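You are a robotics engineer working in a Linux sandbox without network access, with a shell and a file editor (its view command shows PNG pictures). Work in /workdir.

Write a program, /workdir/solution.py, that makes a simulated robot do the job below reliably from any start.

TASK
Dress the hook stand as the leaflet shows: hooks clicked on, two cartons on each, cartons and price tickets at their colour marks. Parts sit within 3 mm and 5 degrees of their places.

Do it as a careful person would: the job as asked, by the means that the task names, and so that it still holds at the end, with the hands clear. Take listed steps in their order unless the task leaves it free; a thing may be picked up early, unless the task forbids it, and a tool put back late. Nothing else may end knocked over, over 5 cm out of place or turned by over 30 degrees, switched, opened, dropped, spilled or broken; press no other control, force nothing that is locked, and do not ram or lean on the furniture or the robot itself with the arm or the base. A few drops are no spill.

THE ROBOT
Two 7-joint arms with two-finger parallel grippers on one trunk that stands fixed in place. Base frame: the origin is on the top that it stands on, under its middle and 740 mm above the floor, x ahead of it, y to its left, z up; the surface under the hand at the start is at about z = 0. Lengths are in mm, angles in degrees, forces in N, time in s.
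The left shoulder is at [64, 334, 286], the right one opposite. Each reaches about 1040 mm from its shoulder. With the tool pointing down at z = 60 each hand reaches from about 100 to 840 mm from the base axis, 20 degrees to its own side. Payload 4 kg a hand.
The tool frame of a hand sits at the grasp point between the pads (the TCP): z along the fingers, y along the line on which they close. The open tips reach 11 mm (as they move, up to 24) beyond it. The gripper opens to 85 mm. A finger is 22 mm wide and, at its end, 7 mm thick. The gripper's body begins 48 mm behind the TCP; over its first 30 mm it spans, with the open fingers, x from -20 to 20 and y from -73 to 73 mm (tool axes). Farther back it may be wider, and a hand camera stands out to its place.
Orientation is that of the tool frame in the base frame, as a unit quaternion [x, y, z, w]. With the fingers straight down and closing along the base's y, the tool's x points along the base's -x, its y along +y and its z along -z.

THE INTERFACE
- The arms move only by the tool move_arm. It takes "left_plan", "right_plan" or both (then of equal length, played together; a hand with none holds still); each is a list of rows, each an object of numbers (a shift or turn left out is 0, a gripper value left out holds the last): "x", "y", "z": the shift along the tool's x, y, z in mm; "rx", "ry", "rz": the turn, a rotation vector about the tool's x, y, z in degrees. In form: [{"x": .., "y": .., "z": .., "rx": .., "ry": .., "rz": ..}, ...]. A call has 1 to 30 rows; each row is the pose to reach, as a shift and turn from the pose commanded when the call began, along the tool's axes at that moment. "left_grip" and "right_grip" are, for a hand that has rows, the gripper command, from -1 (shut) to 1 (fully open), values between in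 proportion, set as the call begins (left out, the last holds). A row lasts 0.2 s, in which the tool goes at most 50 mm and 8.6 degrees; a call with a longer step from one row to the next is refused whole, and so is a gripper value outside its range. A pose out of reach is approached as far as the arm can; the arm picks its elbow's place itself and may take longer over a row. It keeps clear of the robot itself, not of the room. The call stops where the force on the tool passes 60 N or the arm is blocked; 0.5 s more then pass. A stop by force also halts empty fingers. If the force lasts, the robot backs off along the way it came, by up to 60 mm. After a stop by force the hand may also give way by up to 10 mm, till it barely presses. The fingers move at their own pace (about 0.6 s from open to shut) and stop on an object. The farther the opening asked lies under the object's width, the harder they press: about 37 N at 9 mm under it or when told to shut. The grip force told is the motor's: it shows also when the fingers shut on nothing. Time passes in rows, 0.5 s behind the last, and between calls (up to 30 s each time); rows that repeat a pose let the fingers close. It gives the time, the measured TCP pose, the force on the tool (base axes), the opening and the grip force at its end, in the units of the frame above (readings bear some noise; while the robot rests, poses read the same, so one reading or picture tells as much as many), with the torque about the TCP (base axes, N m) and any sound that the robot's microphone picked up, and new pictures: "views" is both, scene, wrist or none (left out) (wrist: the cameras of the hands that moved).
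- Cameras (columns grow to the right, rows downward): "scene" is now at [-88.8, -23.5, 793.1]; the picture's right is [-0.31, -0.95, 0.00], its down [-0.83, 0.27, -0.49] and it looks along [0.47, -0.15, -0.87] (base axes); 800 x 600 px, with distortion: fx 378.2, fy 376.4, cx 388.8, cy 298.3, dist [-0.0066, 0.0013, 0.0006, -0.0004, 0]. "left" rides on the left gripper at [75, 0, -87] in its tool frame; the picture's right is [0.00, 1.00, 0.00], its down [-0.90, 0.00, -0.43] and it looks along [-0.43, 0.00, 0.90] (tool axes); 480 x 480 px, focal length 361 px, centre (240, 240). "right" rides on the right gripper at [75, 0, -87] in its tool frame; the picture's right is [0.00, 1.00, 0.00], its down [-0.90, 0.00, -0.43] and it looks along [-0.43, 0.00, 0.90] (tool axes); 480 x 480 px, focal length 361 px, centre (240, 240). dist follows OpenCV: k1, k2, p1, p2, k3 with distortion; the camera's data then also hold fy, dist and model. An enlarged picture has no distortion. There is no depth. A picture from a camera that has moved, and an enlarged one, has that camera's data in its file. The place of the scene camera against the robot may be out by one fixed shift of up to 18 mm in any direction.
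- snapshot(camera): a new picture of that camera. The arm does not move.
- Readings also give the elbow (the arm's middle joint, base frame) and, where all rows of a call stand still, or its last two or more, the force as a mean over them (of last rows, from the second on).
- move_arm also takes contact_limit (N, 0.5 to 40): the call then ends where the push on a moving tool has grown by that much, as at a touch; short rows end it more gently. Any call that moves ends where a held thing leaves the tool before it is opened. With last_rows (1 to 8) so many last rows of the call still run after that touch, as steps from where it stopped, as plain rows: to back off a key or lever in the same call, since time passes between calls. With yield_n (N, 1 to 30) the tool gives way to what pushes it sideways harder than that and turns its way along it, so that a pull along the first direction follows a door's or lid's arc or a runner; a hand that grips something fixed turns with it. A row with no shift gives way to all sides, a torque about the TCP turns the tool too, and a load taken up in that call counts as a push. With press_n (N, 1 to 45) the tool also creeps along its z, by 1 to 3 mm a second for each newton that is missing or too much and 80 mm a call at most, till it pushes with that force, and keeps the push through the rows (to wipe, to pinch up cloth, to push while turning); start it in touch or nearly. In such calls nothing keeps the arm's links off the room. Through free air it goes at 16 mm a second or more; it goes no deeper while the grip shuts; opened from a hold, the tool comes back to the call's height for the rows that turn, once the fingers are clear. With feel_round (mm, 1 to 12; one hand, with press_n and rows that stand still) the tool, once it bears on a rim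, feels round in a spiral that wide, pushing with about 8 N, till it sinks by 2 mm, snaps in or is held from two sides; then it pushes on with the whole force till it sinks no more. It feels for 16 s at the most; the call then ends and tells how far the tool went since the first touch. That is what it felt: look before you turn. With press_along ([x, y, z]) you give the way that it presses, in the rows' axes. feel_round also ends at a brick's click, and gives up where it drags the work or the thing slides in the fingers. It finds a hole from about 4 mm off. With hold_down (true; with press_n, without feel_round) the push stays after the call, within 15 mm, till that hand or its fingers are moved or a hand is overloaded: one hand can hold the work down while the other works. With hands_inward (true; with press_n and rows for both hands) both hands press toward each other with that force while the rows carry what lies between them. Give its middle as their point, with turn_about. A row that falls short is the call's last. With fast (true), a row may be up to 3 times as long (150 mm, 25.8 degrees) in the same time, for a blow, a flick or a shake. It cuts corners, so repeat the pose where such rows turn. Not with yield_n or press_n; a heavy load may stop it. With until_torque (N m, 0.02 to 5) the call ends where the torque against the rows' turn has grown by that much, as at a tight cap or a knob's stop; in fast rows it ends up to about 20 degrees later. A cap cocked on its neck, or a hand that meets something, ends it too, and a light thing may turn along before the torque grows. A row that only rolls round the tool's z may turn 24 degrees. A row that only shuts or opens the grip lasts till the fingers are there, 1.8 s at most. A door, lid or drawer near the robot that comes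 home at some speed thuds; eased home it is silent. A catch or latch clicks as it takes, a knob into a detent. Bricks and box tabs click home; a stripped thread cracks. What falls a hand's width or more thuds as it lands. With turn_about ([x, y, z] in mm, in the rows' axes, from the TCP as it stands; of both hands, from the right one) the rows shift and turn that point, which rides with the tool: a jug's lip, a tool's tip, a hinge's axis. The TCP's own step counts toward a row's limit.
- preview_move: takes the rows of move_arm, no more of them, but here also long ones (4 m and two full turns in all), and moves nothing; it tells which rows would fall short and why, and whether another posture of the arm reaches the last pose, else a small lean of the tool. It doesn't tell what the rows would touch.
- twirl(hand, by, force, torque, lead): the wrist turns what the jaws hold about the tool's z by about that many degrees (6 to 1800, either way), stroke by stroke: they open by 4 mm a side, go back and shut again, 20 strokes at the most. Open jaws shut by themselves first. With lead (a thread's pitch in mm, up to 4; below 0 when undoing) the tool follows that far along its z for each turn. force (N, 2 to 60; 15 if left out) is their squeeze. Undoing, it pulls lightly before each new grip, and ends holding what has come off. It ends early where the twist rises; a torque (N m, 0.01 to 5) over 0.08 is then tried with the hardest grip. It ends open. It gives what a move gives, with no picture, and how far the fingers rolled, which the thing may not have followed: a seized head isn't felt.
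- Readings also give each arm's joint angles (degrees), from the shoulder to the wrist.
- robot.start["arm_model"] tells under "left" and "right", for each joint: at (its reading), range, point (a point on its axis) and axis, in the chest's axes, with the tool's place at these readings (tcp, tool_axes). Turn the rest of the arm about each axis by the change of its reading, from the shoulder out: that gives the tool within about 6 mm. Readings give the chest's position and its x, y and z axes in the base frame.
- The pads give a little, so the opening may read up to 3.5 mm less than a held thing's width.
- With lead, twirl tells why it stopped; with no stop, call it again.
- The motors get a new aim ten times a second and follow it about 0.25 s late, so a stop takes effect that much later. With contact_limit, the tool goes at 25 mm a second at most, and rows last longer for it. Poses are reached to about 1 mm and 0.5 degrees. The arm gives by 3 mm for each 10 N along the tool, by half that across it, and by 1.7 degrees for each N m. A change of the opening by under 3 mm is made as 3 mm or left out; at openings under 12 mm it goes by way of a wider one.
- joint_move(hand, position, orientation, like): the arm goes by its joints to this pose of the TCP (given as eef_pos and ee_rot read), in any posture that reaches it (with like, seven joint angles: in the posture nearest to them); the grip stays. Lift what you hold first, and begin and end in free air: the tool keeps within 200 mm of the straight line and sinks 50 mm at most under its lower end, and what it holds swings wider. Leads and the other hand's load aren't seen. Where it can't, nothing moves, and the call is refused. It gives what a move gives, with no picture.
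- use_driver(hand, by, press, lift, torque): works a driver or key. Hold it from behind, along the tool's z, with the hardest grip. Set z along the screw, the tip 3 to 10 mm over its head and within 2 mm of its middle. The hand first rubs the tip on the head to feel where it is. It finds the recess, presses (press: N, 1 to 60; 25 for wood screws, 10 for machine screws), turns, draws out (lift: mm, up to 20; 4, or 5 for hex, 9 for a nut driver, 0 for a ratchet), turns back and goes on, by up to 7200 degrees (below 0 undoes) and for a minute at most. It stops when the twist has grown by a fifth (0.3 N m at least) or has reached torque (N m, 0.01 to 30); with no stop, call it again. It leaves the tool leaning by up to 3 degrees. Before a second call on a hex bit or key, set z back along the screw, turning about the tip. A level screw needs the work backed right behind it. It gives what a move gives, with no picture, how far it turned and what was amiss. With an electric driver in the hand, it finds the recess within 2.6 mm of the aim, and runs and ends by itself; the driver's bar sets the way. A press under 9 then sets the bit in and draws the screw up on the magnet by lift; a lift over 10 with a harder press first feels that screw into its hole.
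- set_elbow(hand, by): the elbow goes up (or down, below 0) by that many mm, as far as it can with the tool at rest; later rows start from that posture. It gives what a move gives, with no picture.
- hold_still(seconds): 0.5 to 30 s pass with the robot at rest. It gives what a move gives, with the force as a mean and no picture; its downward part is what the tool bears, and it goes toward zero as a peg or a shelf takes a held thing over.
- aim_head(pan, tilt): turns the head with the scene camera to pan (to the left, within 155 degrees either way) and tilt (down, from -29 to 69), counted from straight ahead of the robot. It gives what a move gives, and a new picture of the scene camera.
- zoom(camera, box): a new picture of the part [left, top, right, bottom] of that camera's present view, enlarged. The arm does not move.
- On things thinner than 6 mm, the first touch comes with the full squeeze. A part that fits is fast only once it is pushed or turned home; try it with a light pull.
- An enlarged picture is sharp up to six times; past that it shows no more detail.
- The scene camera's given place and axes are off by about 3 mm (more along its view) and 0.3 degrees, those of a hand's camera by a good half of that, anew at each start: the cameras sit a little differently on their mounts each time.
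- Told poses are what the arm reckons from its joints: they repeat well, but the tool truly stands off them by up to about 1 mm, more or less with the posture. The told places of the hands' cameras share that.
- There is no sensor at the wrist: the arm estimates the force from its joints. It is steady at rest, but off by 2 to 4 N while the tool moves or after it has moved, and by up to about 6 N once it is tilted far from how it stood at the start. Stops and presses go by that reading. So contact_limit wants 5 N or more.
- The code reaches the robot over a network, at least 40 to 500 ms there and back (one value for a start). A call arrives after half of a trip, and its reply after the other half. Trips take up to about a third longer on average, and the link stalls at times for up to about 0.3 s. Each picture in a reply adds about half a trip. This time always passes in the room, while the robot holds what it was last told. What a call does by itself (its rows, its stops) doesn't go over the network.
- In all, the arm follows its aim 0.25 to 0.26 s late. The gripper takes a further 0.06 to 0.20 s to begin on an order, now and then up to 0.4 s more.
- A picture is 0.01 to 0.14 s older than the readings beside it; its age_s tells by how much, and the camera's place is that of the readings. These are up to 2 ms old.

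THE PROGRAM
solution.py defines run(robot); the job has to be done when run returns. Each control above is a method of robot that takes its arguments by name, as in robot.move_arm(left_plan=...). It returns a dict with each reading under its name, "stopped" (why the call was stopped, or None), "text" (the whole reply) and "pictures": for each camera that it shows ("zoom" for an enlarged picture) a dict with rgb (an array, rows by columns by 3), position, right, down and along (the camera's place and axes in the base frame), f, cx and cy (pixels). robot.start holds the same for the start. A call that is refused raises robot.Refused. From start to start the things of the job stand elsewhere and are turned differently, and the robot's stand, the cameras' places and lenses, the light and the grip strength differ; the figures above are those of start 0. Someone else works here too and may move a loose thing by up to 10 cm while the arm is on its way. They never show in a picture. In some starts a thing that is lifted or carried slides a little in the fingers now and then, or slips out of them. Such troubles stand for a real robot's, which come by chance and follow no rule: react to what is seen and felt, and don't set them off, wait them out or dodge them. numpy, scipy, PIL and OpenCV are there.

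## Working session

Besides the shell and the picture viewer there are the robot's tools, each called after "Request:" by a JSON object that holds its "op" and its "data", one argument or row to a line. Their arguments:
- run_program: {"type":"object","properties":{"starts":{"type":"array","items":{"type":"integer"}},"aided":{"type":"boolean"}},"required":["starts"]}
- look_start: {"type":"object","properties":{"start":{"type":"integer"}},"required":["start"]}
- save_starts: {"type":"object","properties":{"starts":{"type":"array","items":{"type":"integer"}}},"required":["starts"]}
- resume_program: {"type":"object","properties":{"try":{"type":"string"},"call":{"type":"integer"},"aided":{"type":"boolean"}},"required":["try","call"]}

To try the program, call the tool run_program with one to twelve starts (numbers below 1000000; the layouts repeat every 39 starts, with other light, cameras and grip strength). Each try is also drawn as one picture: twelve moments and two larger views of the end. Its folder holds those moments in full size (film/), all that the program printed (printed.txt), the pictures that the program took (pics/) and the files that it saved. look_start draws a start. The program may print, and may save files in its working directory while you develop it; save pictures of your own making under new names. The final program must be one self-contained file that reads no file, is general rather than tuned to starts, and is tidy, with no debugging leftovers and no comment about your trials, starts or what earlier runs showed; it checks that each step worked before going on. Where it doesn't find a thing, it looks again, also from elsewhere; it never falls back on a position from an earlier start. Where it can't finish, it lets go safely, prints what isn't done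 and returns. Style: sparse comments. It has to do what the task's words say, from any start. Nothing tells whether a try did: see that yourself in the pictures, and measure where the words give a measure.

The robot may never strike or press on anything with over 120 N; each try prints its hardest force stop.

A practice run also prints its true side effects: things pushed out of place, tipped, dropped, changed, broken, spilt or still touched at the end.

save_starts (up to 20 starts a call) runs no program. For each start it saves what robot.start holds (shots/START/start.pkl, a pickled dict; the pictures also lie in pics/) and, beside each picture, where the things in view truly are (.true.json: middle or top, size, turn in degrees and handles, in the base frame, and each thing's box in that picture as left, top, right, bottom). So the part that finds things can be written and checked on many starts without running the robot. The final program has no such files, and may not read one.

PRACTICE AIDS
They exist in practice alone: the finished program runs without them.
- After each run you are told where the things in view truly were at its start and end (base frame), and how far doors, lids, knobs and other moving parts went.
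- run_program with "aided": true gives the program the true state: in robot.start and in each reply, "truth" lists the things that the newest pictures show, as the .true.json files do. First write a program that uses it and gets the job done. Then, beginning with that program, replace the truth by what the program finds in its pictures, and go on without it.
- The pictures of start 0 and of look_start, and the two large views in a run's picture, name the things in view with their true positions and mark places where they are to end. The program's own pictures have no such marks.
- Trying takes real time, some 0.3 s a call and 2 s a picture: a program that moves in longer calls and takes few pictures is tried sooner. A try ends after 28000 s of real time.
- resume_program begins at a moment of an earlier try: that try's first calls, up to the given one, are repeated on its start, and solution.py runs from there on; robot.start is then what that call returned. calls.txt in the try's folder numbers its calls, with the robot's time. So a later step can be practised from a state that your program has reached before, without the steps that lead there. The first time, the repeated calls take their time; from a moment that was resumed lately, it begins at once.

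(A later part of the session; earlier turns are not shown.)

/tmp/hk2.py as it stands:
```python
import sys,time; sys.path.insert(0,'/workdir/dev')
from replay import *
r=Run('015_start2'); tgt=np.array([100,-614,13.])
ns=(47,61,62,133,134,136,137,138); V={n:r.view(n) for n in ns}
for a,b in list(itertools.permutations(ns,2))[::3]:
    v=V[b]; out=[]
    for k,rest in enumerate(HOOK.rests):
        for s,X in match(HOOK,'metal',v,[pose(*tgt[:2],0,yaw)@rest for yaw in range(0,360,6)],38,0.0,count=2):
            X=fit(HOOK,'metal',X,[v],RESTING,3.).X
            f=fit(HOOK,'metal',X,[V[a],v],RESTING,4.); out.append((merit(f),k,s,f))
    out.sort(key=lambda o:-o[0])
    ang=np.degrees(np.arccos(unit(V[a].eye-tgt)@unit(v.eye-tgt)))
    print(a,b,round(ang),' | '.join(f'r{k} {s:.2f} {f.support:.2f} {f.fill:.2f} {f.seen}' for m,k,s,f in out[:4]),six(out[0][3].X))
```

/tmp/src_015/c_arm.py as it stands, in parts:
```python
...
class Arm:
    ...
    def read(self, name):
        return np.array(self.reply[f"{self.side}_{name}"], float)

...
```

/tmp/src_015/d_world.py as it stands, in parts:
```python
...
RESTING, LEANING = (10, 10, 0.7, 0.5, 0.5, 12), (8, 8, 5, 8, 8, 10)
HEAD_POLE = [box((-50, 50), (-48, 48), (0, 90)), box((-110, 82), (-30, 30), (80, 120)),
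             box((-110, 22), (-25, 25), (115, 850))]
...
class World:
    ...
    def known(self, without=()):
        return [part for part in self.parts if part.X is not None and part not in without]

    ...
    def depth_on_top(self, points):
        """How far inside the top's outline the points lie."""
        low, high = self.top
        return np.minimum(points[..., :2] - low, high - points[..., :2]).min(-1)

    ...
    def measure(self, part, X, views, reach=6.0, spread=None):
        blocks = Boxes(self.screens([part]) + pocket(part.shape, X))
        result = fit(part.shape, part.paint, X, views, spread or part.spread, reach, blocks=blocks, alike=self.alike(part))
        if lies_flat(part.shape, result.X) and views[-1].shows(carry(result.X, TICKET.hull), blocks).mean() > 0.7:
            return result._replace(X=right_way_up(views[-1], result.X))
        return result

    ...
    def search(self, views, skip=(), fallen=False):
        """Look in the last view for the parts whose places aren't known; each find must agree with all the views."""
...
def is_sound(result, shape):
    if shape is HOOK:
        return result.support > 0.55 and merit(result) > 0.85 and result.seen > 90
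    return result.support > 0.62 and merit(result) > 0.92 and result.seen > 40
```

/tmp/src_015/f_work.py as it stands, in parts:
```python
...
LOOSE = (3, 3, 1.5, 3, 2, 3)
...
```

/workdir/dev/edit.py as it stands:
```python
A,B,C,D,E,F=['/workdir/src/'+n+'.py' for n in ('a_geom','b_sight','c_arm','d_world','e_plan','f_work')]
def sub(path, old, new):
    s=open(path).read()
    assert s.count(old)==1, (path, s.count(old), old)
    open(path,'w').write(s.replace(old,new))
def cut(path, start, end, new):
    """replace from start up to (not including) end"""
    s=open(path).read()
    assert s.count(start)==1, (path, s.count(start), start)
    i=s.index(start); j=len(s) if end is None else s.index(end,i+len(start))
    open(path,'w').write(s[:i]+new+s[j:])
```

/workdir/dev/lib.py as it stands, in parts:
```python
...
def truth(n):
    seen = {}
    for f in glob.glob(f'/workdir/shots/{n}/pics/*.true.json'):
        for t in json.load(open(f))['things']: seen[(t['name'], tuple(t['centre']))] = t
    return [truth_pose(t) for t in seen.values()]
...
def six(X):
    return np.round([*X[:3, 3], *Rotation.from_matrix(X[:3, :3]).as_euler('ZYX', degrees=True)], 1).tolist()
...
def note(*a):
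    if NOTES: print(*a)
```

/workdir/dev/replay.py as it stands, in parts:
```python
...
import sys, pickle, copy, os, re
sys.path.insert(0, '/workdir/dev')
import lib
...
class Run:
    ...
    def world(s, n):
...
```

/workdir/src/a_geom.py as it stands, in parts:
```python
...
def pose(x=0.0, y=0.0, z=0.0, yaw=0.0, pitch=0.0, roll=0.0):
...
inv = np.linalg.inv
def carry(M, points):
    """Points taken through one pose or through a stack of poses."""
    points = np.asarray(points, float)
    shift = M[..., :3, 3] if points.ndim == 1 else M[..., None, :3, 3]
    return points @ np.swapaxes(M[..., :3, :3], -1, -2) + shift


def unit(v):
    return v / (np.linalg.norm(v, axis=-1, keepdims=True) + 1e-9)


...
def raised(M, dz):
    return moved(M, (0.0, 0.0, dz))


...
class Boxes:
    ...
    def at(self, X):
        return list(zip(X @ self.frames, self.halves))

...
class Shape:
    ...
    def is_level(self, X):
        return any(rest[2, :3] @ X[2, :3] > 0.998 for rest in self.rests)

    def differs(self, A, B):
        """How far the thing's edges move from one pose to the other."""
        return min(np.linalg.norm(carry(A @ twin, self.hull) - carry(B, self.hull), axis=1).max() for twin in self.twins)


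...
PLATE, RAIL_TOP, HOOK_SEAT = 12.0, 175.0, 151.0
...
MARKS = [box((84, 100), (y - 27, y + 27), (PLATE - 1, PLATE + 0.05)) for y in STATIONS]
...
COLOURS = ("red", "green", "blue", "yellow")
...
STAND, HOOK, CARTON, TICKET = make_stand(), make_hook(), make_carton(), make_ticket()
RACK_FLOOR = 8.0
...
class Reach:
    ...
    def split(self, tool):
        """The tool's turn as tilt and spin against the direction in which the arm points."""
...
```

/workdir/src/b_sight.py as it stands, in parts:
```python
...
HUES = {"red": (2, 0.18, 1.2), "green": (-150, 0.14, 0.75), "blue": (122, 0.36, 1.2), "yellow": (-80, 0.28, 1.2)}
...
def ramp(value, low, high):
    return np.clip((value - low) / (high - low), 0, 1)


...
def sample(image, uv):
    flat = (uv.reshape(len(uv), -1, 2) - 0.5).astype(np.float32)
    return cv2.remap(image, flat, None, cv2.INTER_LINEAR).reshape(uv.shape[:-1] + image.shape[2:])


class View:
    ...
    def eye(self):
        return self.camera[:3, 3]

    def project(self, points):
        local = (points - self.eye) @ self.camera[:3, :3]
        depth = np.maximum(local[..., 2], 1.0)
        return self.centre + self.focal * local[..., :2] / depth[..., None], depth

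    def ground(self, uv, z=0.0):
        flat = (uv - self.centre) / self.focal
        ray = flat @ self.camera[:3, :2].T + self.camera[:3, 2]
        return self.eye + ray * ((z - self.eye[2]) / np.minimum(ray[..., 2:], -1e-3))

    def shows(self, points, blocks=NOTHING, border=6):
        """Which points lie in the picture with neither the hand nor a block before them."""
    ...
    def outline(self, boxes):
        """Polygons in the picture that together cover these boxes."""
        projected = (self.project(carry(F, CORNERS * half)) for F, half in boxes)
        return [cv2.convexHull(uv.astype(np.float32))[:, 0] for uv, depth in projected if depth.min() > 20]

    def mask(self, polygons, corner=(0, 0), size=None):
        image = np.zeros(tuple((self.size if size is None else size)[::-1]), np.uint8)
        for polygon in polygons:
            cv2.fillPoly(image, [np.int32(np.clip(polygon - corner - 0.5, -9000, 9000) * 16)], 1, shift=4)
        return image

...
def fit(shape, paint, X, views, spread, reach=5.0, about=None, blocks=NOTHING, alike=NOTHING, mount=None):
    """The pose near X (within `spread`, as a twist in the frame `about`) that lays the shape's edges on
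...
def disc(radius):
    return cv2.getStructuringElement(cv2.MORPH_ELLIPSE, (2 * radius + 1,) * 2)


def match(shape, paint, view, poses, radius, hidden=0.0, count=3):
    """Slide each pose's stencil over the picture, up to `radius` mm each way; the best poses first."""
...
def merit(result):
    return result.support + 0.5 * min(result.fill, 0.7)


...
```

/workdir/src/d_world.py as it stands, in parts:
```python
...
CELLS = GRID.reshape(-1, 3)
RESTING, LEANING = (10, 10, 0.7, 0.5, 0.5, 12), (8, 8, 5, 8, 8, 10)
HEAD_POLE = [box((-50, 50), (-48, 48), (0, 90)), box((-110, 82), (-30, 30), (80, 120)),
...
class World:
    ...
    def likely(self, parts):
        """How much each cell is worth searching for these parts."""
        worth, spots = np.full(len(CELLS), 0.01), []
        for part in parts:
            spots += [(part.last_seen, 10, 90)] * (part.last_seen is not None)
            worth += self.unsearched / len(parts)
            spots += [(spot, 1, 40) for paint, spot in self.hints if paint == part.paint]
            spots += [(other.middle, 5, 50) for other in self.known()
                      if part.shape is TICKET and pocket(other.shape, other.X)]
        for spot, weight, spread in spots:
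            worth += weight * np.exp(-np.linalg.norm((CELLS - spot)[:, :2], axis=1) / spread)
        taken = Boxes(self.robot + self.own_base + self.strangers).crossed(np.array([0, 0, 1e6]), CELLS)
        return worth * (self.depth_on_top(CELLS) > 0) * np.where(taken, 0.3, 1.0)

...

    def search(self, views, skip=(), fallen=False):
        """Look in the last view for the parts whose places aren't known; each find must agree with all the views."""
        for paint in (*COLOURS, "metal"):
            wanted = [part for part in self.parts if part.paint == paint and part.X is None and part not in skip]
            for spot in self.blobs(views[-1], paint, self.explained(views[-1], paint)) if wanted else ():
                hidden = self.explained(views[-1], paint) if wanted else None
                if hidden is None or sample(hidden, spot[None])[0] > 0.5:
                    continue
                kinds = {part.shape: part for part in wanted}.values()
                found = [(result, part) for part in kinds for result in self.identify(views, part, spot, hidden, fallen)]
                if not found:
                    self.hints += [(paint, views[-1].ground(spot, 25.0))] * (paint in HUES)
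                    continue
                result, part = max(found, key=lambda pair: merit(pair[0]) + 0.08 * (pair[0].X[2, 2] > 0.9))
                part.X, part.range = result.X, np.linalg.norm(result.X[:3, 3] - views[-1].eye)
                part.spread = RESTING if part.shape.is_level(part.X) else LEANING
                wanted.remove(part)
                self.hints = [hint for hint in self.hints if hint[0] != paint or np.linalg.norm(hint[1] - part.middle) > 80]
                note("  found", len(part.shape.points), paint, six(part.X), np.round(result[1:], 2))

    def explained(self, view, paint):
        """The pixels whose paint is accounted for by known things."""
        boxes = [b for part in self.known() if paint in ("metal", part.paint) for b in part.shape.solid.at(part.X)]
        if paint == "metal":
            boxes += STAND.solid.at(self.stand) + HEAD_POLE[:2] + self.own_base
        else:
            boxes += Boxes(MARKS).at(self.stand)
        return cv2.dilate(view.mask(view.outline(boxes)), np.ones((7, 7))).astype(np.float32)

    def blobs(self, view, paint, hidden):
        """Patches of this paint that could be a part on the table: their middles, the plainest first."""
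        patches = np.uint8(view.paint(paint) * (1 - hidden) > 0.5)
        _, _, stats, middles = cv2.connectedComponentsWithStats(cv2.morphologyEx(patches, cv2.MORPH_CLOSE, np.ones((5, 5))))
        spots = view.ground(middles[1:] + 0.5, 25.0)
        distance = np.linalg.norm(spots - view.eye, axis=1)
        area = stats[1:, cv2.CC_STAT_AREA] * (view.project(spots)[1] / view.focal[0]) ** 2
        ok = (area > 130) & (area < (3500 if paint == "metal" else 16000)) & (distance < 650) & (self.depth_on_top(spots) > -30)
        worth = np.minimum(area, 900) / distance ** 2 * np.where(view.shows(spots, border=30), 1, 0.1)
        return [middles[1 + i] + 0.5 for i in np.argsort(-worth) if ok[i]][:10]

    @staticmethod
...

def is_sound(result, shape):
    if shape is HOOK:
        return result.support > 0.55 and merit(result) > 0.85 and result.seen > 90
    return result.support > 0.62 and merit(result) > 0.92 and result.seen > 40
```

View /tmp/m.png

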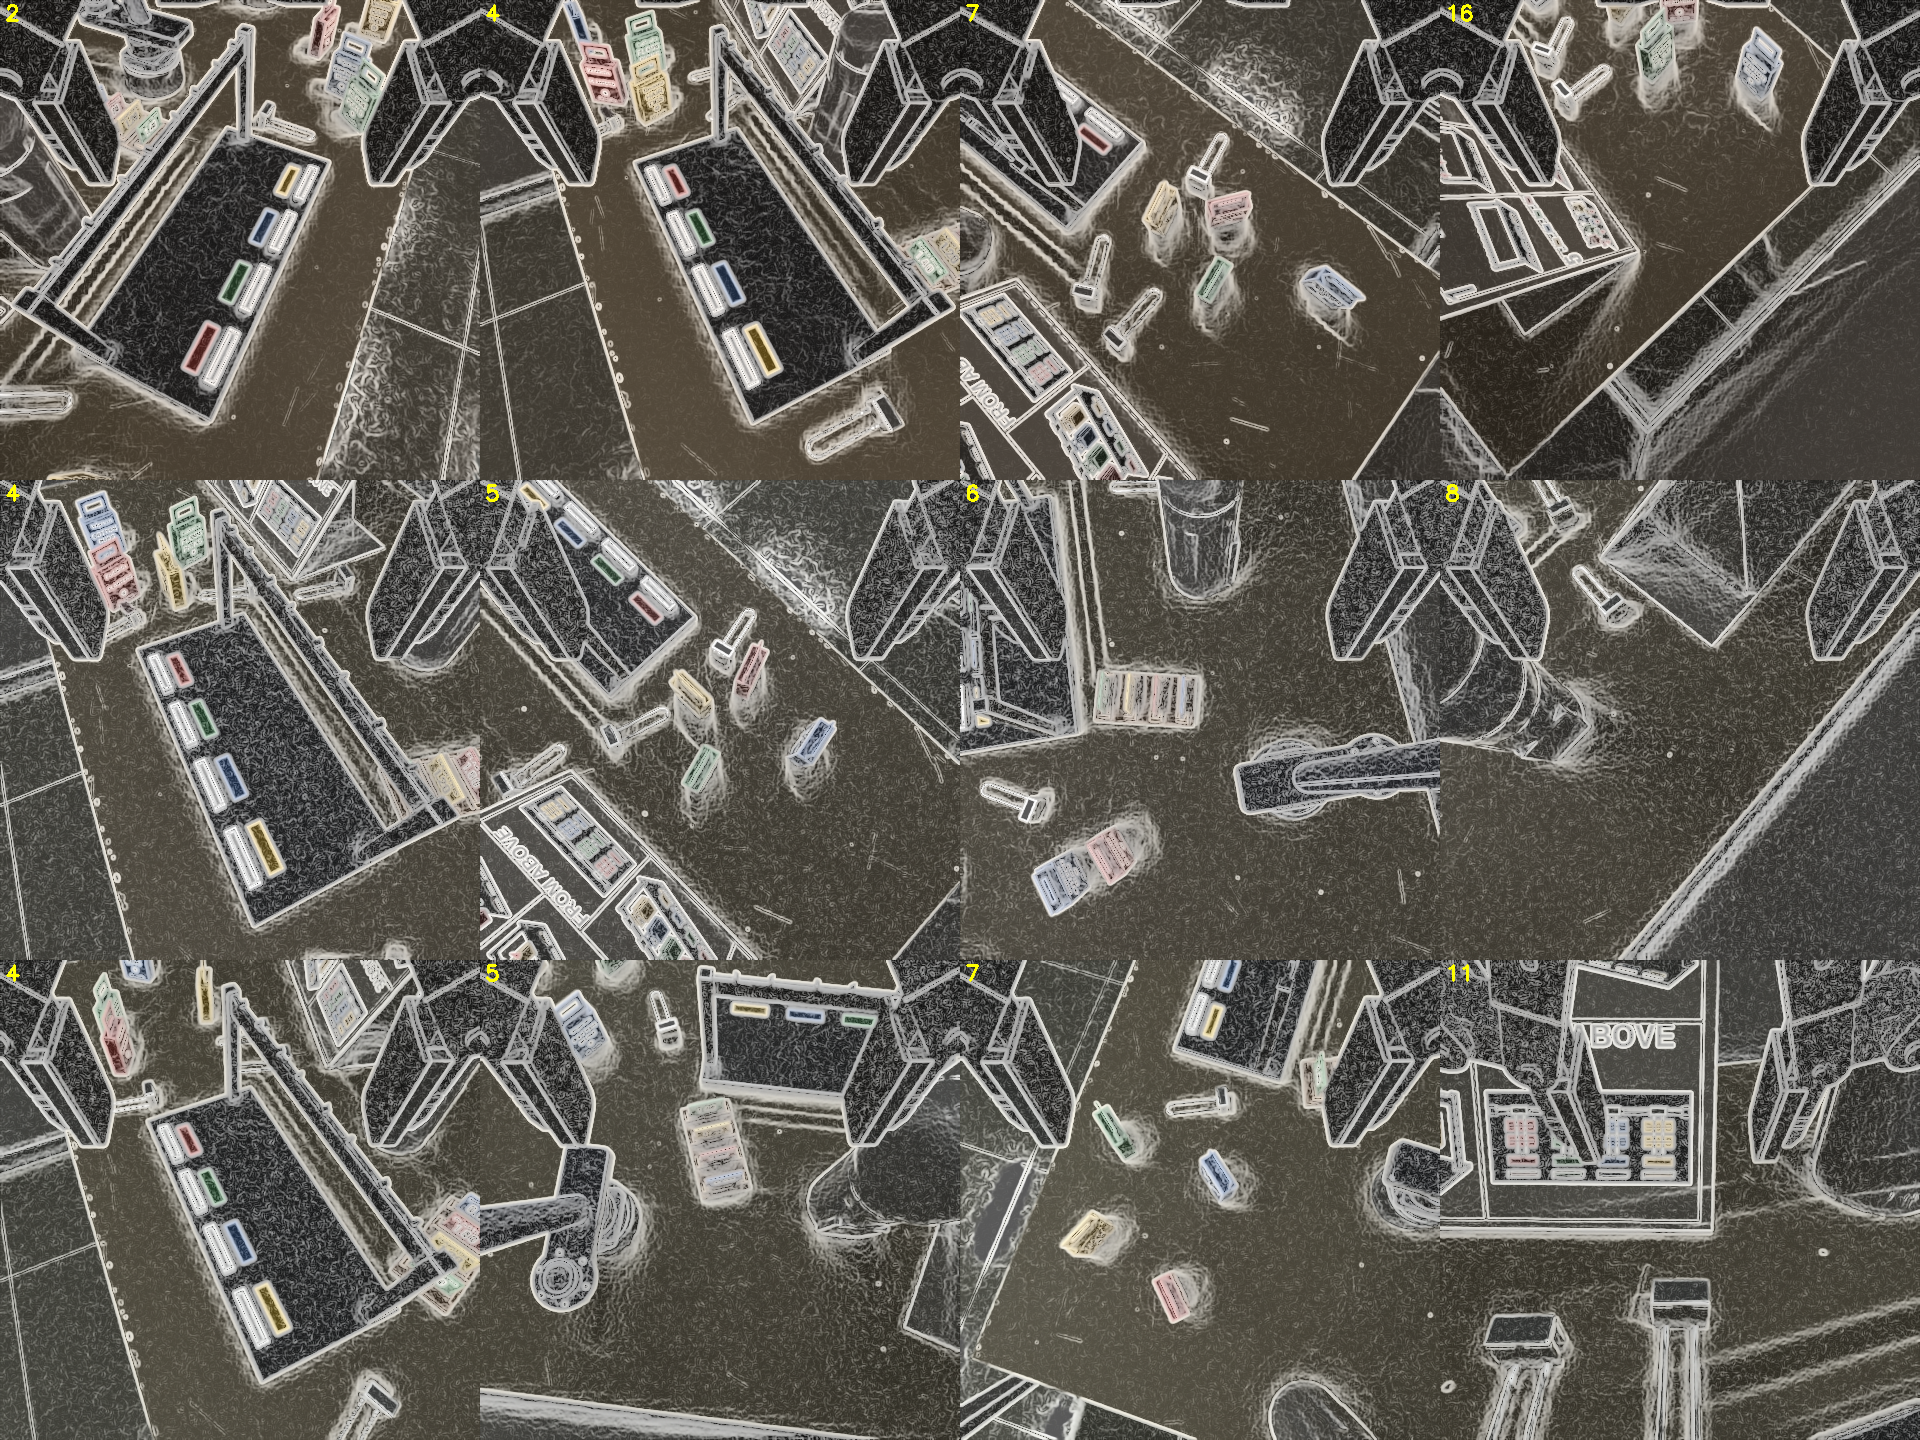

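```bash
cd /workdir && cat > /tmp/ed1.py <<'E'
import sys; sys.path.insert(0,'/workdir/dev')
from edit import *
sub(D,"RESTING, LEANING = (10, 10, 0.7, 0.5, 0.5, 12), (8, 8, 5, 8, 8, 10)","RESTING, LEANING = (5, 5, 0.7, 0.5, 0.5, 8), (6, 6, 5, 8, 8, 8)")
cut(D,"    def search(self","def is_sound",'''    def search(self, views, skip=(), fallen=False):
        """Look in the last view for the parts whose places aren't known; each find must agree with all the views."""
        view = views[-1]
        for paint in (*COLOURS, "metal"):
            wanted = [part for part in self.parts if part.paint == paint and part.X is None and part not in skip]
            for spot in self.blobs(view, paint) if wanted else ():
                hidden = self.explained(view, paint)
                if not wanted or sample(hidden, spot[None])[0] > 0.5:
                    continue
                kinds = {part.shape: part for part in wanted}.values()
                found = [(result, part) for part in kinds for result in self.identify(views, part, spot, hidden, fallen)]
                if not found:
                    self.hints += [(paint, view.ground(spot, 25.0), 1)] * (paint in HUES)
                    continue
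                result, part = max(found, key=lambda pair: merit(pair[0]) + 0.06 * (pair[0].X[2, 2] > 0.9))
                middle = carry(result.X, part.shape.middle)
                self.hints = [hint for hint in self.hints if hint[0] != paint or np.linalg.norm(hint[1] - middle) > 80]
                if fallen and parallax(facing(views, part.shape, result.X), middle) < 18:
                    note("  glimpsed", len(part.shape.points), paint, six(result.X), np.round(result[1:], 2))
                    self.hints.append((paint, middle, 60))
                    continue
                part.X, part.range = result.X, np.linalg.norm(middle - view.eye)
                part.spread = RESTING if part.shape.is_level(part.X) else LEANING
                wanted.remove(part)
                note("  found", len(part.shape.points), paint, six(part.X), np.round(result[1:], 2))

    def explained(self, view, paint):
        """The pixels that known things account for."""
        boxes = [b for part in self.known() if paint in ("metal", part.paint) for b in part.shape.solid.at(part.X)]
        boxes += Boxes(MARKS).at(self.stand)
        if paint == "metal":
            boxes += STAND.solid.at(self.stand)[1:] + HEAD_POLE[:2] + self.own_base
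        return cv2.dilate(view.mask(view.outline(boxes)), np.ones((7, 7))).astype(np.float32)

    def blobs(self, view, paint):
        """Patches that could be a part of this paint: their middles, the plainest first."""
        free = 1 - self.explained(view, paint)
        if paint == "metal":
            painted = cv2.dilate(sum(view.paint(colour) for colour in COLOURS).clip(0, 1), disc(4))
            sharp = ramp(np.linalg.norm(view.grain, axis=2), 0.6, 0.9) * free * (1 - painted)
            scale = view.focal[0] / view.eye[2]
            density = cv2.GaussianBlur(sharp, (0, 0), 17 * scale)
            peaks = (density == cv2.dilate(density, np.ones((int(50 * scale),) * 2))) & (density > 0.15)
            middles, worth = np.argwhere(peaks)[:, ::-1] + 0.5, density[peaks]
            spots = view.ground(middles, 12.0)
            worth *= view.shows(spots)
        else:
            patches = cv2.morphologyEx(np.uint8(view.paint(paint) * free > 0.5), cv2.MORPH_CLOSE, np.ones((5, 5)))
            _, _, stats, middles = cv2.connectedComponentsWithStats(patches)
            middles = middles[1:] + 0.5
            spots = view.ground(middles, 25.0)
            area = stats[1:, cv2.CC_STAT_AREA] * (view.project(spots)[1] / view.focal[0]) ** 2
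            worth = np.minimum(area, 900) * (area > 130) * (area < 16000)
        distance = np.linalg.norm(spots - view.eye, axis=1)
        worth *= (distance < 650) * (self.depth_on_top(spots) > -30) / distance ** 2
        worth *= np.where(view.shows(spots, border=30), 1, 0.1)
        ranked = (i for i in np.argsort(-worth) if worth[i] > 0)
        return [middles[i] for i in ranked if self.floor(spots[i]) or table_round(view, spots[i], (50, 65)) > 0.2][:8]

    def floor(self, spot):
        x, y, _ = carry(inv(self.stand), spot)
        return PLATE if -35 < x < 135 and abs(y) < 190 else 0.0

    def identify(self, views, part, spot, hidden, fallen):
        """Resting poses in which the part may be the patch at this spot of the last view."""
        view, shape, hits = views[-1], part.shape, []
        floor = self.floor(view.ground(spot, PLATE))
        rests = [raised(rest, floor) for rest in (shape.rests if fallen else shape.rests[:1])]
        if shape is TICKET and not floor and table_round(view, view.ground(spot, 25.0), (12, 24, 34)) < 0.55:
            rests[0] = raised(rests[0], RACK_FLOOR)
        for rest in rests:
            x, y, _ = view.ground(spot, carry(rest, shape.middle)[2])
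            yaws = range(0, 360 // len(shape.twins) if rest[2, 2] > 0.9 else 360, 6 if shape is HOOK else 12)
            hits += match(shape, part.paint, view, [pose(x, y, 0, yaw) @ rest for yaw in yaws], 38, hidden, 2 if fallen else 4)
        for score, X in hits:
            if score < 0.35:
                continue
            X = self.measure(part, X, [view], 3.0 if shape is HOOK else 6.0, RESTING).X
            if facing(views, shape, X):
                near = [v for v in views if np.linalg.norm(v.eye - X[:3, 3]) < 620]
                result = self.measure(part, X, near, 4.0, RESTING)
                if fallen and result.support < 0.85:
                    result = max(result, self.measure(part, X, near, 6.0, LEANING), key=merit)
                if is_sound(result, shape):
                    yield result


def facing(views, shape, X):
    """The views that show the whole of a part."""
    return [v for v in views if np.linalg.norm(v.eye - X[:3, 3]) < 620 and v.shows(carry(X, shape.hull)).mean() > 0.85]


def parallax(views, point):
    rays = unit(np.array([view.eye for view in views]) - point)
    return math.degrees(math.acos(min((rays @ rays.T).min(), 1.0)))


def table_round(view, spot, radii):
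    """The share of bare table on these rings round a spot."""
    rings = np.array([pose(*spot[:2], 4, yaw) @ (r, 0, 0, 1) for r in radii for yaw in range(0, 360, 12)])[:, :3]
    rings = rings[view.shows(rings)]
    return sample(view.paint("table"), view.project(rings)[0]).mean() if len(rings) else 0.0


''')
sub(D,"            spots += [(spot, 1, 40) for paint, spot in self.hints if paint == part.paint]","            spots += [(spot, weight, 40) for paint, spot, weight in self.hints if paint == part.paint]")
cut(D,"def is_sound",None,'''def is_sound(result, shape):
    if shape is HOOK:
        return result.support > 0.6 and result.fill > 0.4 and result.seen > 90
    return result.support > 0.62 and merit(result) > 0.92 and result.seen > 40
''')
E
python3 /tmp/ed1.py; cat > /tmp/hk4.py <<'E'
import sys,time; sys.path.insert(0,'/workdir/dev')
from replay import *
import lib
runs=sys.argv[1:]
for run in runs:
    r=Run(run); L=open(f'/workdir/runs/{run}/trace.txt').read().splitlines()
    end=int([l for l in L if '=====' in l][0][1:4]) if any('=====' in l for l in L) else 0
    ns=[n for n in sorted(r.snap) if n<=end]
    st=int(run.split('start')[1]); T=[X for k,c,X in truth(st) if k=='hook']
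    print('##',run,len(T))
    for n in ns[2:]:
        W=r.world(n); v=r.view(n); t=time.time()
        if W.top is None: continue
        for p in W.parts[:4]: p.X=None
        hid=W.explained(v,'metal'); out=[]
        for spot in W.blobs(v,'metal'):
            g=v.ground(spot,12.); d=min([np.linalg.norm(carry(X,HOOK.middle)-g) for X in T])
            sc=match(HOOK,'metal',v,[pose(*g[:2],0,yaw)@HOOK.rests[0] for yaw in range(0,360,6)],38,hid,4)
            fs=[(W.measure(W.parts[0],W.measure(W.parts[0],X,[v],3.,RESTING).X,[v],4.,RESTING),s) for s,X in sc if s>0.25]
            if not fs: out.append(f'{d:.0f}:-'); continue
            f,s=max(fs,key=lambda f:merit(f[0])); e=min(HOOK.differs(X,f.X) for X in T)
            out.append(f'{d:.0f}:[{"OK" if e<6 else "xx"} s{s:.2f} {f.support:.2f} {f.fill:.2f} {f.seen}{"*" if is_sound(f,HOOK) and facing([v],HOOK,f.X) else ""}]')
        vis=sum(len(facing([v],HOOK,X)) for X in T)
        print(n,'vis',vis,f'{time.time()-t:.1f}s',' '.join(out))
E
python3 /tmp/hk4.py 015_start0 015_start1 015_start2 015_start3 015_start5
```

```text
## 015_start0 4
4 vis 2 1.1s 28:[OK s0.26 0.95 0.79 94*] 126:[xx s0.41 0.57 0.39 121] 108:[xx s0.34 0.55 0.42 132] 29:[OK s0.42 0.78 0.59 138*] 65:[xx s0.35 0.31 0.47 26] 47:[OK s0.31 0.54 0.50 128] 37:[OK s0.32 0.54 0.50 128]
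5 vis 1 0.7s 237:[xx s0.53 0.46 0.50 126] 30:[OK s0.61 0.81 0.69 131*] 154:[xx s0.32 0.24 0.45 91] 251:[xx s0.33 0.00 0.41 74] 308:-
6 vis 3 1.3s 18:[OK s0.57 0.71 0.64 154*] 34:[OK s0.65 0.91 0.77 148*] 32:[OK s0.58 0.87 0.66 138*] 73:[xx s0.36 0.65 0.45 148*] 113:[xx s0.27 0.02 0.15 142] 143:[xx s0.39 0.69 0.55 100] 234:[xx s0.37 0.50 0.36 145] 268:[xx s0.30 0.60 0.32 151]
7 vis 0 1.1s 513:[xx s0.33 0.42 0.31 144] 224:[xx s0.38 0.48 0.47 120] 563:[xx s0.28 0.44 0.23 138] 614:[xx s0.30 0.42 0.30 133] 231:[xx s0.43 0.59 0.46 150] 607:[xx s0.34 0.40 0.32 145]
9 vis 0 0.3s 489:[xx s0.27 0.34 0.22 151] 512:[xx s0.42 0.30 0.44 132]
11 vis 0 0.8s 193:[xx s0.27 0.56 0.26 122] 268:[xx s0.36 0.46 0.37 134] 127:[xx s0.37 0.62 0.36 143] 383:[xx s0.25 0.09 0.22 148] 186:-
13 vis 0 0.9s 447:[xx s0.33 0.45 0.53 78] 452:[xx s0.38 0.37 0.22 52] 473:[xx s0.35 0.28 0.36 146] 524:[xx s0.36 0.38 0.34 136] 552:[xx s0.32 0.36 0.32 133]
15 vis 0 0.2s 486:[xx s0.26 0.07 0.27 148]
17 vis 1 1.3s 28:[xx s0.29 0.35 0.14 54] 30:[OK s0.58 0.91 0.74 121*] 49:[xx s0.31 0.58 0.34 121] 262:[xx s0.47 0.59 0.32 155] 238:[xx s0.31 0.09 0.37 108] 516:[xx s0.27 0.46 0.39 118] 399:[xx s0.34 0.48 0.55 117]
18 vis 1 1.3s 330:[xx s0.34 0.39 0.32 133] 248:[xx s0.30 0.31 0.32 131] 86:[xx s0.32 0.28 0.40 96] 187:- 153:[xx s0.25 0.44 0.11 81] 214:- 16:[OK s0.51 0.82 0.53 151*] 99:[xx s0.36 0.48 0.37 107]
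## 015_start1 4
4 vis 1 1.1s 17:[OK s0.65 0.98 0.74 128*] 98:[xx s0.39 0.58 0.36 118] 107:[xx s0.37 0.48 0.33 116] 16:[OK s0.44 0.57 0.56 120] 34:[OK s0.46 0.54 0.64 133] 116:- 37:[OK s0.59 0.98 0.74 128*]
5 vis 1 1.3s 30:[OK s0.57 0.84 0.68 139*] 44:[OK s0.56 0.84 0.68 139*] 217:[xx s0.47 0.58 0.52 122] 253:[xx s0.26 0.02 0.26 125] 116:[xx s0.38 0.43 0.50 82] 157:[xx s0.34 0.61 0.36 130] 121:[xx s0.36 0.51 0.43 51] 202:[xx s0.33 0.12 0.34 147]
6 vis 2 1.5s 34:[OK s0.67 0.77 0.69 138*] 27:[OK s0.58 0.75 0.70 151*] 31:[OK s0.34 0.76 0.70 152*] 51:[xx s0.38 0.16 0.59 73] 221:[xx s0.36 0.62 0.49 122*] 276:[xx s0.30 0.35 0.24 68] 100:[xx s0.42 0.77 0.40 130*] 395:[xx s0.30 0.53 0.30 106]
## 015_start2 3
4 vis 1 0.6s 16:[OK s0.26 0.97 0.69 132*] 106:[xx s0.32 0.58 0.58 26] 21:[xx s0.40 0.47 0.40 105] 204:[xx s0.26 0.00 0.28 105]
5 vis 0 1.2s 318:[xx s0.44 0.54 0.44 125] 554:[xx s0.27 0.42 0.15 150] 579:[xx s0.33 0.45 0.30 130] 548:[xx s0.27 0.39 0.19 133] 183:[xx s0.42 0.31 0.55 72] 116:[xx s0.30 0.36 0.58 91] 33:[OK s0.67 0.83 0.72 120] 277:[xx s0.27 0.00 0.00 0]
7 vis 2 1.3s 66:[xx s0.59 0.79 0.72 148*] 29:[OK s0.53 0.86 0.67 128*] 32:[OK s0.66 0.87 0.70 136*] 158:[xx s0.33 0.20 0.47 70] 122:[xx s0.41 0.18 0.45 89] 229:[xx s0.35 0.08 0.34 146] 249:[xx s0.30 0.00 0.32 128] 119:-
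9 vis 1 1.3s 32:[OK s0.34 0.85 0.63 149*] 92:[xx s0.32 0.29 0.22 70] 229:[xx s0.39 0.63 0.46 148*] 356:[xx s0.34 0.58 0.33 147] 291:[xx s0.27 0.58 0.22 171] 135:[xx s0.42 0.65 0.44 120*] 498:[xx s0.26 0.41 0.31 118] 301:[xx s0.34 0.50 0.34 129]
12 vis 0 1.3s 346:[xx s0.37 0.67 0.47 104] 136:[xx s0.54 0.75 0.39 134] 97:[xx s0.42 0.73 0.44 134*] 183:[xx s0.30 0.66 0.32 134] 447:[xx s0.27 0.38 0.25 149] 206:[xx s0.37 0.71 0.53 121] 478:[xx s0.27 0.51 0.25 148] 434:-
14 vis 0 0.7s 578:[xx s0.26 0.38 0.19 162] 552:- 544:[xx s0.32 0.49 0.66 98] 637:[xx s0.34 0.44 0.41 128] 652:[xx s0.26 0.49 0.30 146]
16 vis 0 1.2s 187:[xx s0.34 0.70 0.34 138] 282:[xx s0.50 0.62 0.41 122*] 30:[OK s0.35 0.90 0.71 149] 275:[xx s0.37 0.55 0.19 139] 258:[xx s0.26 0.07 0.27 135] 368:[xx s0.28 0.37 0.31 130] 359:[xx s0.25 0.28 0.19 148] 116:-
18 vis 0 0.7s 364:[xx s0.41 0.47 0.52 146] 422:- 394:[xx s0.25 0.44 0.35 149] 276:- 122:- 139:-
19 vis 0 0.5s 478:[xx s0.30 0.33 0.32 138] 507:[xx s0.39 0.42 0.40 146] 476:[xx s0.32 0.37 0.32 131]
21 vis 0 1.0s 428:[xx s0.32 0.52 0.37 128] 486:[xx s0.39 0.45 0.51 138] 469:[xx s0.25 0.40 0.21 134] 518:[xx s0.34 0.37 0.27 135] 296:[xx s0.44 0.37 0.46 126] 307:[xx s0.26 0.17 0.26 126]
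22 vis 0 1.5s 424:[xx s0.36 0.66 0.41 127*] 503:[xx s0.53 0.60 0.56 147] 523:[xx s0.29 0.36 0.27 127] 482:[xx s0.28 0.35 0.32 146] 448:[xx s0.26 0.41 0.17 138] 293:[xx s0.44 0.37 0.46 126] 438:[xx s0.31 0.35 0.31 147] 304:[xx s0.28 0.35 0.30 131]
## 015_start3 3
4 vis 0 0.6s 169:- 21:[xx s0.40 0.70 0.64 56] 224:- 60:[xx s0.26 0.07 0.23 134] 50:[xx s0.36 0.56 0.40 136]
5 vis 2 1.2s 208:[xx s0.37 0.68 0.39 148] 165:[xx s0.56 0.80 0.63 148*] 30:[OK s0.60 0.92 0.63 130*] 32:[OK s0.62 0.88 0.74 136*] 58:[xx s0.35 0.42 0.54 76] 48:[xx s0.45 0.76 0.35 126] 105:[xx s0.32 0.43 0.54 88] 132:[xx s0.27 0.55 0.31 130]
6 vis 1 1.2s 217:[xx s0.29 0.18 0.33 65] 29:[OK s0.63 0.84 0.64 131*] 141:[xx s0.28 0.33 0.33 111] 262:[xx s0.46 0.62 0.46 130*] 174:[xx s0.39 0.41 0.42 56] 573:[xx s0.36 0.59 0.16 61] 171:- 558:[xx s0.43 0.49 0.49 78]
8 vis 1 1.5s 540:[xx s0.41 0.56 0.40 127] 506:[xx s0.33 0.60 0.33 122] 480:[xx s0.30 0.68 0.35 125] 468:[xx s0.30 0.66 0.37 131] 469:[xx s0.35 0.54 0.33 147] 184:[xx s0.62 0.81 0.61 125*] 123:[xx s0.34 0.70 0.43 125*] 132:[xx s0.34 0.43 0.33 155]
11 vis 1 1.0s 454:[xx s0.30 0.41 0.31 138] 25:[OK s0.28 0.80 0.67 137*] 370:[xx s0.28 0.63 0.34 118] 438:[xx s0.26 0.60 0.26 156] 137:- 501:[xx s0.34 0.54 0.44 122] 162:[xx s0.35 0.53 0.67 55]
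13 vis 0 1.2s 371:[xx s0.37 0.76 0.34 125] 572:[xx s0.35 0.42 0.32 126] 505:[xx s0.35 0.46 0.30 129] 397:[xx s0.42 0.50 0.44 122] 475:[xx s0.30 0.52 0.32 133] 623:[xx s0.32 0.46 0.35 131] 382:[xx s0.25 0.28 0.25 147]
15 vis 0 1.4s 601:[xx s0.34 0.42 0.26 139] 579:[xx s0.33 0.40 0.38 146] 620:[xx s0.28 0.48 0.20 151] 568:[xx s0.29 0.52 0.23 151] 646:[xx s0.29 0.53 0.28 150] 498:[xx s0.29 0.66 0.34 114] 542:[xx s0.28 0.66 0.33 114] 650:[xx s0.32 0.47 0.36 126]
18 vis 0 0.8s 323:[xx s0.32 0.65 0.31 144] 436:[xx s0.50 0.67 0.49 149*] 418:[xx s0.35 0.64 0.43 131*] 216:[xx s0.25 0.01 0.26 135] 340:[xx s0.40 0.62 0.38 139]
19 vis 0 0.8s 435:[xx s0.53 0.63 0.52 149*] 323:[xx s0.32 0.63 0.33 139] 418:[xx s0.39 0.64 0.30 127] 216:[xx s0.26 0.01 0.26 141] 339:[xx s0.38 0.62 0.38 143]
## 015_start5 2
4 vis 1 0.9s 26:[OK s0.34 0.96 0.66 67] 26:[OK s0.42 0.80 0.59 118*] 106:[xx s0.37 0.19 0.58 26] 166:- 226:- 154:- 271:- 232:-
5 vis 0 1.0s 294:[xx s0.38 0.59 0.44 138] 213:[xx s0.29 0.09 0.30 113] 569:[xx s0.27 0.43 0.26 129] 28:[OK s0.66 0.84 0.75 123] 121:[xx s0.33 0.71 0.70 41] 186:[xx s0.25 0.35 0.26 119] 566:- 362:[xx s0.29 0.00 0.00 0]
7 vis 1 1.1s 26:[OK s0.58 0.82 0.68 174*] 143:[xx s0.31 0.48 0.39 85] 81:[xx s0.38 0.31 0.50 88] 457:[xx s0.35 0.50 0.38 103] 261:- 240:- 194:[xx s0.31 0.49 0.69 53] 429:-
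9 vis 1 1.1s 28:[OK s0.39 0.75 0.71 125*] 50:[xx s0.33 0.53 0.36 133] 160:[xx s0.29 0.32 0.18 94] 243:[xx s0.30 0.85 0.55 147*] 255:[xx s0.54 0.89 0.59 150*] 134:[xx s0.29 0.60 0.39 124]
```

```bash
cd /workdir && python3 /tmp/hk2.py | cut -c1-170
```

```text
47 61 56 r4 0.65 0.88 0.64 270 | r5 0.53 0.70 0.51 233 | r4 0.40 0.76 0.32 233 | r2 0.49 0.69 0.43 226 [132.3, -618.5, 27.9, 173.8, 0.4, -179.9]
47 134 32 r4 0.56 0.75 0.60 277 | r5 0.32 0.63 0.55 210 | r5 0.48 0.62 0.55 210 | r2 0.31 0.53 0.27 214 [131.4, -618.9, 27.5, 174.0, 0.8, 180.0]
47 138 32 r4 0.50 0.71 0.57 277 | r4 0.29 0.49 0.47 277 | r5 0.44 0.47 0.50 212 | r0 0.38 0.37 0.38 213 [132.0, -618.4, 27.9, 173.7, 0.6, -180.0]
61 133 22 r4 0.52 0.94 0.63 279 | r5 0.36 0.78 0.40 296 | r2 0.38 0.73 0.48 264 | r4 0.38 0.79 0.36 268 [132.2, -618.8, 27.3, 173.9, 0.0, 180.0]
61 137 35 r4 0.55 0.93 0.62 273 | r4 0.42 0.83 0.46 290 | r3 0.31 0.72 0.38 272 | r2 0.35 0.65 0.41 270 [132.1, -618.8, 26.8, 174.3, 0.1, -179.8]
62 61 33 r4 0.65 0.81 0.63 284 | r4 0.40 0.67 0.33 254 | r5 0.53 0.62 0.43 298 | r3 0.47 0.61 0.42 256 [132.2, -618.9, 27.8, 173.9, 0.1, -179.9]
62 136 26 r4 0.54 0.82 0.56 285 | r5 0.42 0.66 0.49 290 | r2 0.50 0.69 0.32 261 | r4 0.35 0.72 0.25 254 [131.5, -618.8, 27.3, 174.5, -0.1, 180.0]
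133 47 68 r4 0.54 0.85 0.59 273 | r5 0.63 0.66 0.47 261 | r0 0.35 0.56 0.38 234 | r1 0.36 0.52 0.29 230 [130.4, -618.9, 27.2, 173.9, 0.6, 179.9]
133 134 37 r4 0.56 0.85 0.58 287 | r5 0.48 0.62 0.43 288 | r5 0.32 0.60 0.43 287 | r2 0.31 0.61 0.37 260 [131.6, -618.9, 27.9, 174.2, 0.2, -180.0]
133 138 40 r4 0.50 0.79 0.54 286 | r4 0.29 0.76 0.54 286 | r2 0.32 0.59 0.26 294 | r5 0.44 0.53 0.35 288 [131.6, -618.6, 27.3, 174.1, 0.4, -180.0]
134 62 19 r4 0.52 0.74 0.58 292 | r5 0.44 0.51 0.48 281 | r1 0.30 0.61 0.24 246 | r2 0.30 0.57 0.22 299 [131.9, -618.9, 28.0, 174.3, 0.4, -180.0]
134 137 59 r4 0.55 0.81 0.57 281 | r4 0.42 0.65 0.36 280 | r5 0.51 0.57 0.41 282 | r5 0.38 0.64 0.23 279 [131.2, -618.9, 27.5, 174.5, 0.4, -179.8]
136 61 14 r4 0.65 0.95 0.64 277 | r2 0.49 0.79 0.53 262 | r4 0.40 0.80 0.42 259 | r3 0.47 0.71 0.47 261 [131.5, -618.9, 27.2, 174.0, -0.2, -179.9]
136 134 29 r4 0.56 0.85 0.58 285 | r2 0.31 0.64 0.44 258 | r0 0.47 0.58 0.45 250 | r5 0.48 0.58 0.45 291 [131.2, -619.0, 27.6, 174.2, 0.1, -179.9]
137 47 90 r4 0.54 0.79 0.57 267 | r5 0.63 0.69 0.53 257 | r0 0.35 0.59 0.41 244 | r0 0.46 0.50 0.30 225 [130.9, -619.0, 27.3, 174.3, 1.0, 179.9]
137 133 25 r4 0.52 0.89 0.57 276 | r5 0.36 0.84 0.48 293 | r4 0.38 0.80 0.44 294 | r0 0.46 0.81 0.41 295 [130.5, -619.1, 28.3, 174.5, 0.1, -179.9]
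137 138 59 r4 0.29 0.70 0.53 280 | r4 0.50 0.70 0.53 280 | r5 0.44 0.61 0.41 284 | r3 0.28 0.54 0.28 277 [131.3, -618.7, 26.9, 174.5, 0.4, -179.8]
138 62 25 r4 0.52 0.66 0.55 291 | r1 0.30 0.62 0.23 242 | r5 0.44 0.47 0.40 283 | r2 0.30 0.55 0.22 305 [131.6, -618.6, 27.3, 174.2, 0.4, -180.0]
138 136 31 r4 0.54 0.76 0.54 284 | r2 0.50 0.61 0.36 259 | r3 0.41 0.64 0.24 270 | r4 0.35 0.61 0.23 261 [131.2, -618.7, 26.9, 174.3, 0.2, -180.0]
```

```bash
cd /workdir && cat > /tmp/hk5.py <<'E'
# hook in hand / near views: support & fill of the recorded pose, and of displaced poses
import sys,time; sys.path.insert(0,'/workdir/dev')
from replay import *
for run in sys.argv[1:]:
    r=Run(run); print('##',run)
    for n in sorted(r.snap):
        W=r.world(n); d=r.snap[n]
        if n>75: break
        v=r.view(n); out=[]
        for p in W.parts[:4]:
            if p.X is None: continue
            if p is W.load:
                X=d['tool']@d['in_hand']; f=fit(HOOK,'metal',X,[v],(4, 1.5, 4, 0.7, 6, 0.7),4.0,about=d['tool']); tag='H'
            else:
                if np.linalg.norm(p.middle-v.eye)>330 or not v.shows(p.middle[None])[0]: continue
                f=W.measure(p,p.X,[v],4.0,LOOSE if p.on_stand is not None else RESTING); tag='S' if p.on_stand is not None else 'T'
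                g=W.measure(p,p.X@pose(5,40,0,20),[v],4.0,LOOSE if p.on_stand is not None else RESTING); tag+=f'({g.support:.2f} {g.fill:.2f})'
            out.append(f'{tag} {f.support:.2f} {f.fill:.2f} {f.seen}')
        if out: print(n,' | '.join(out))
E
python3 /tmp/hk5.py 015_start2 015_start5 | cut -c1-150
```

```text
## 015_start2
23 T(0.00 0.13) 0.86 0.74 108
27 H 0.71 0.33 114
32 H 0.58 0.36 135
38 T(0.00 0.02) 0.82 0.75 112
42 H 0.18 0.01 130
47 T(0.00 0.02) 0.77 0.66 108
51 H 0.99 0.79 132
52 H 0.99 0.77 136
53 H 0.99 0.81 136
57 S(0.15 0.03) 1.00 0.85 124
63 T(0.00 0.01) 0.87 0.66 108
68 H 0.91 0.84 132
70 H 0.95 0.80 133
75 T(0.00 0.03) 0.70 0.74 92
## 015_start5
11 T(0.00 -0.02) 0.77 0.65 108 | T(0.06 0.07) 0.63 0.56 82
15 H 0.99 0.76 137
17 H 0.95 0.70 137
22 T(0.00 0.02) 0.68 0.74 92
23 T(0.00 0.02) 0.75 0.66 104
27 H 0.97 0.75 137
28 H 0.99 0.79 137
29 H 1.00 0.81 137
33 S(0.11 0.01) 0.98 0.80 120
37 T(0.00 0.01) 0.67 0.64 108
41 H 0.98 0.77 136
43 H 0.96 0.74 136
48 T(0.00 0.02) 0.70 0.70 92
49 T(0.00 0.03) 0.76 0.70 108
53 H 0.96 0.72 136
54 H 1.00 0.78 136
56 H 0.99 0.79 137
60 S(0.16 -0.02) 0.94 0.80 120
64 T(0.00 -0.08) 0.79 0.68 108
68 H 0.98 0.81 136
69 S(0.00 0.00) 0.98 0.75 98 | H 0.99 0.80 136
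70 S(0.00 0.00) 0.94 0.75 72 | H 0.99 0.80 136
74 S(0.00 0.00) 0.93 0.72 61 | S(0.11 0.01) 0.99 0.80 120
```

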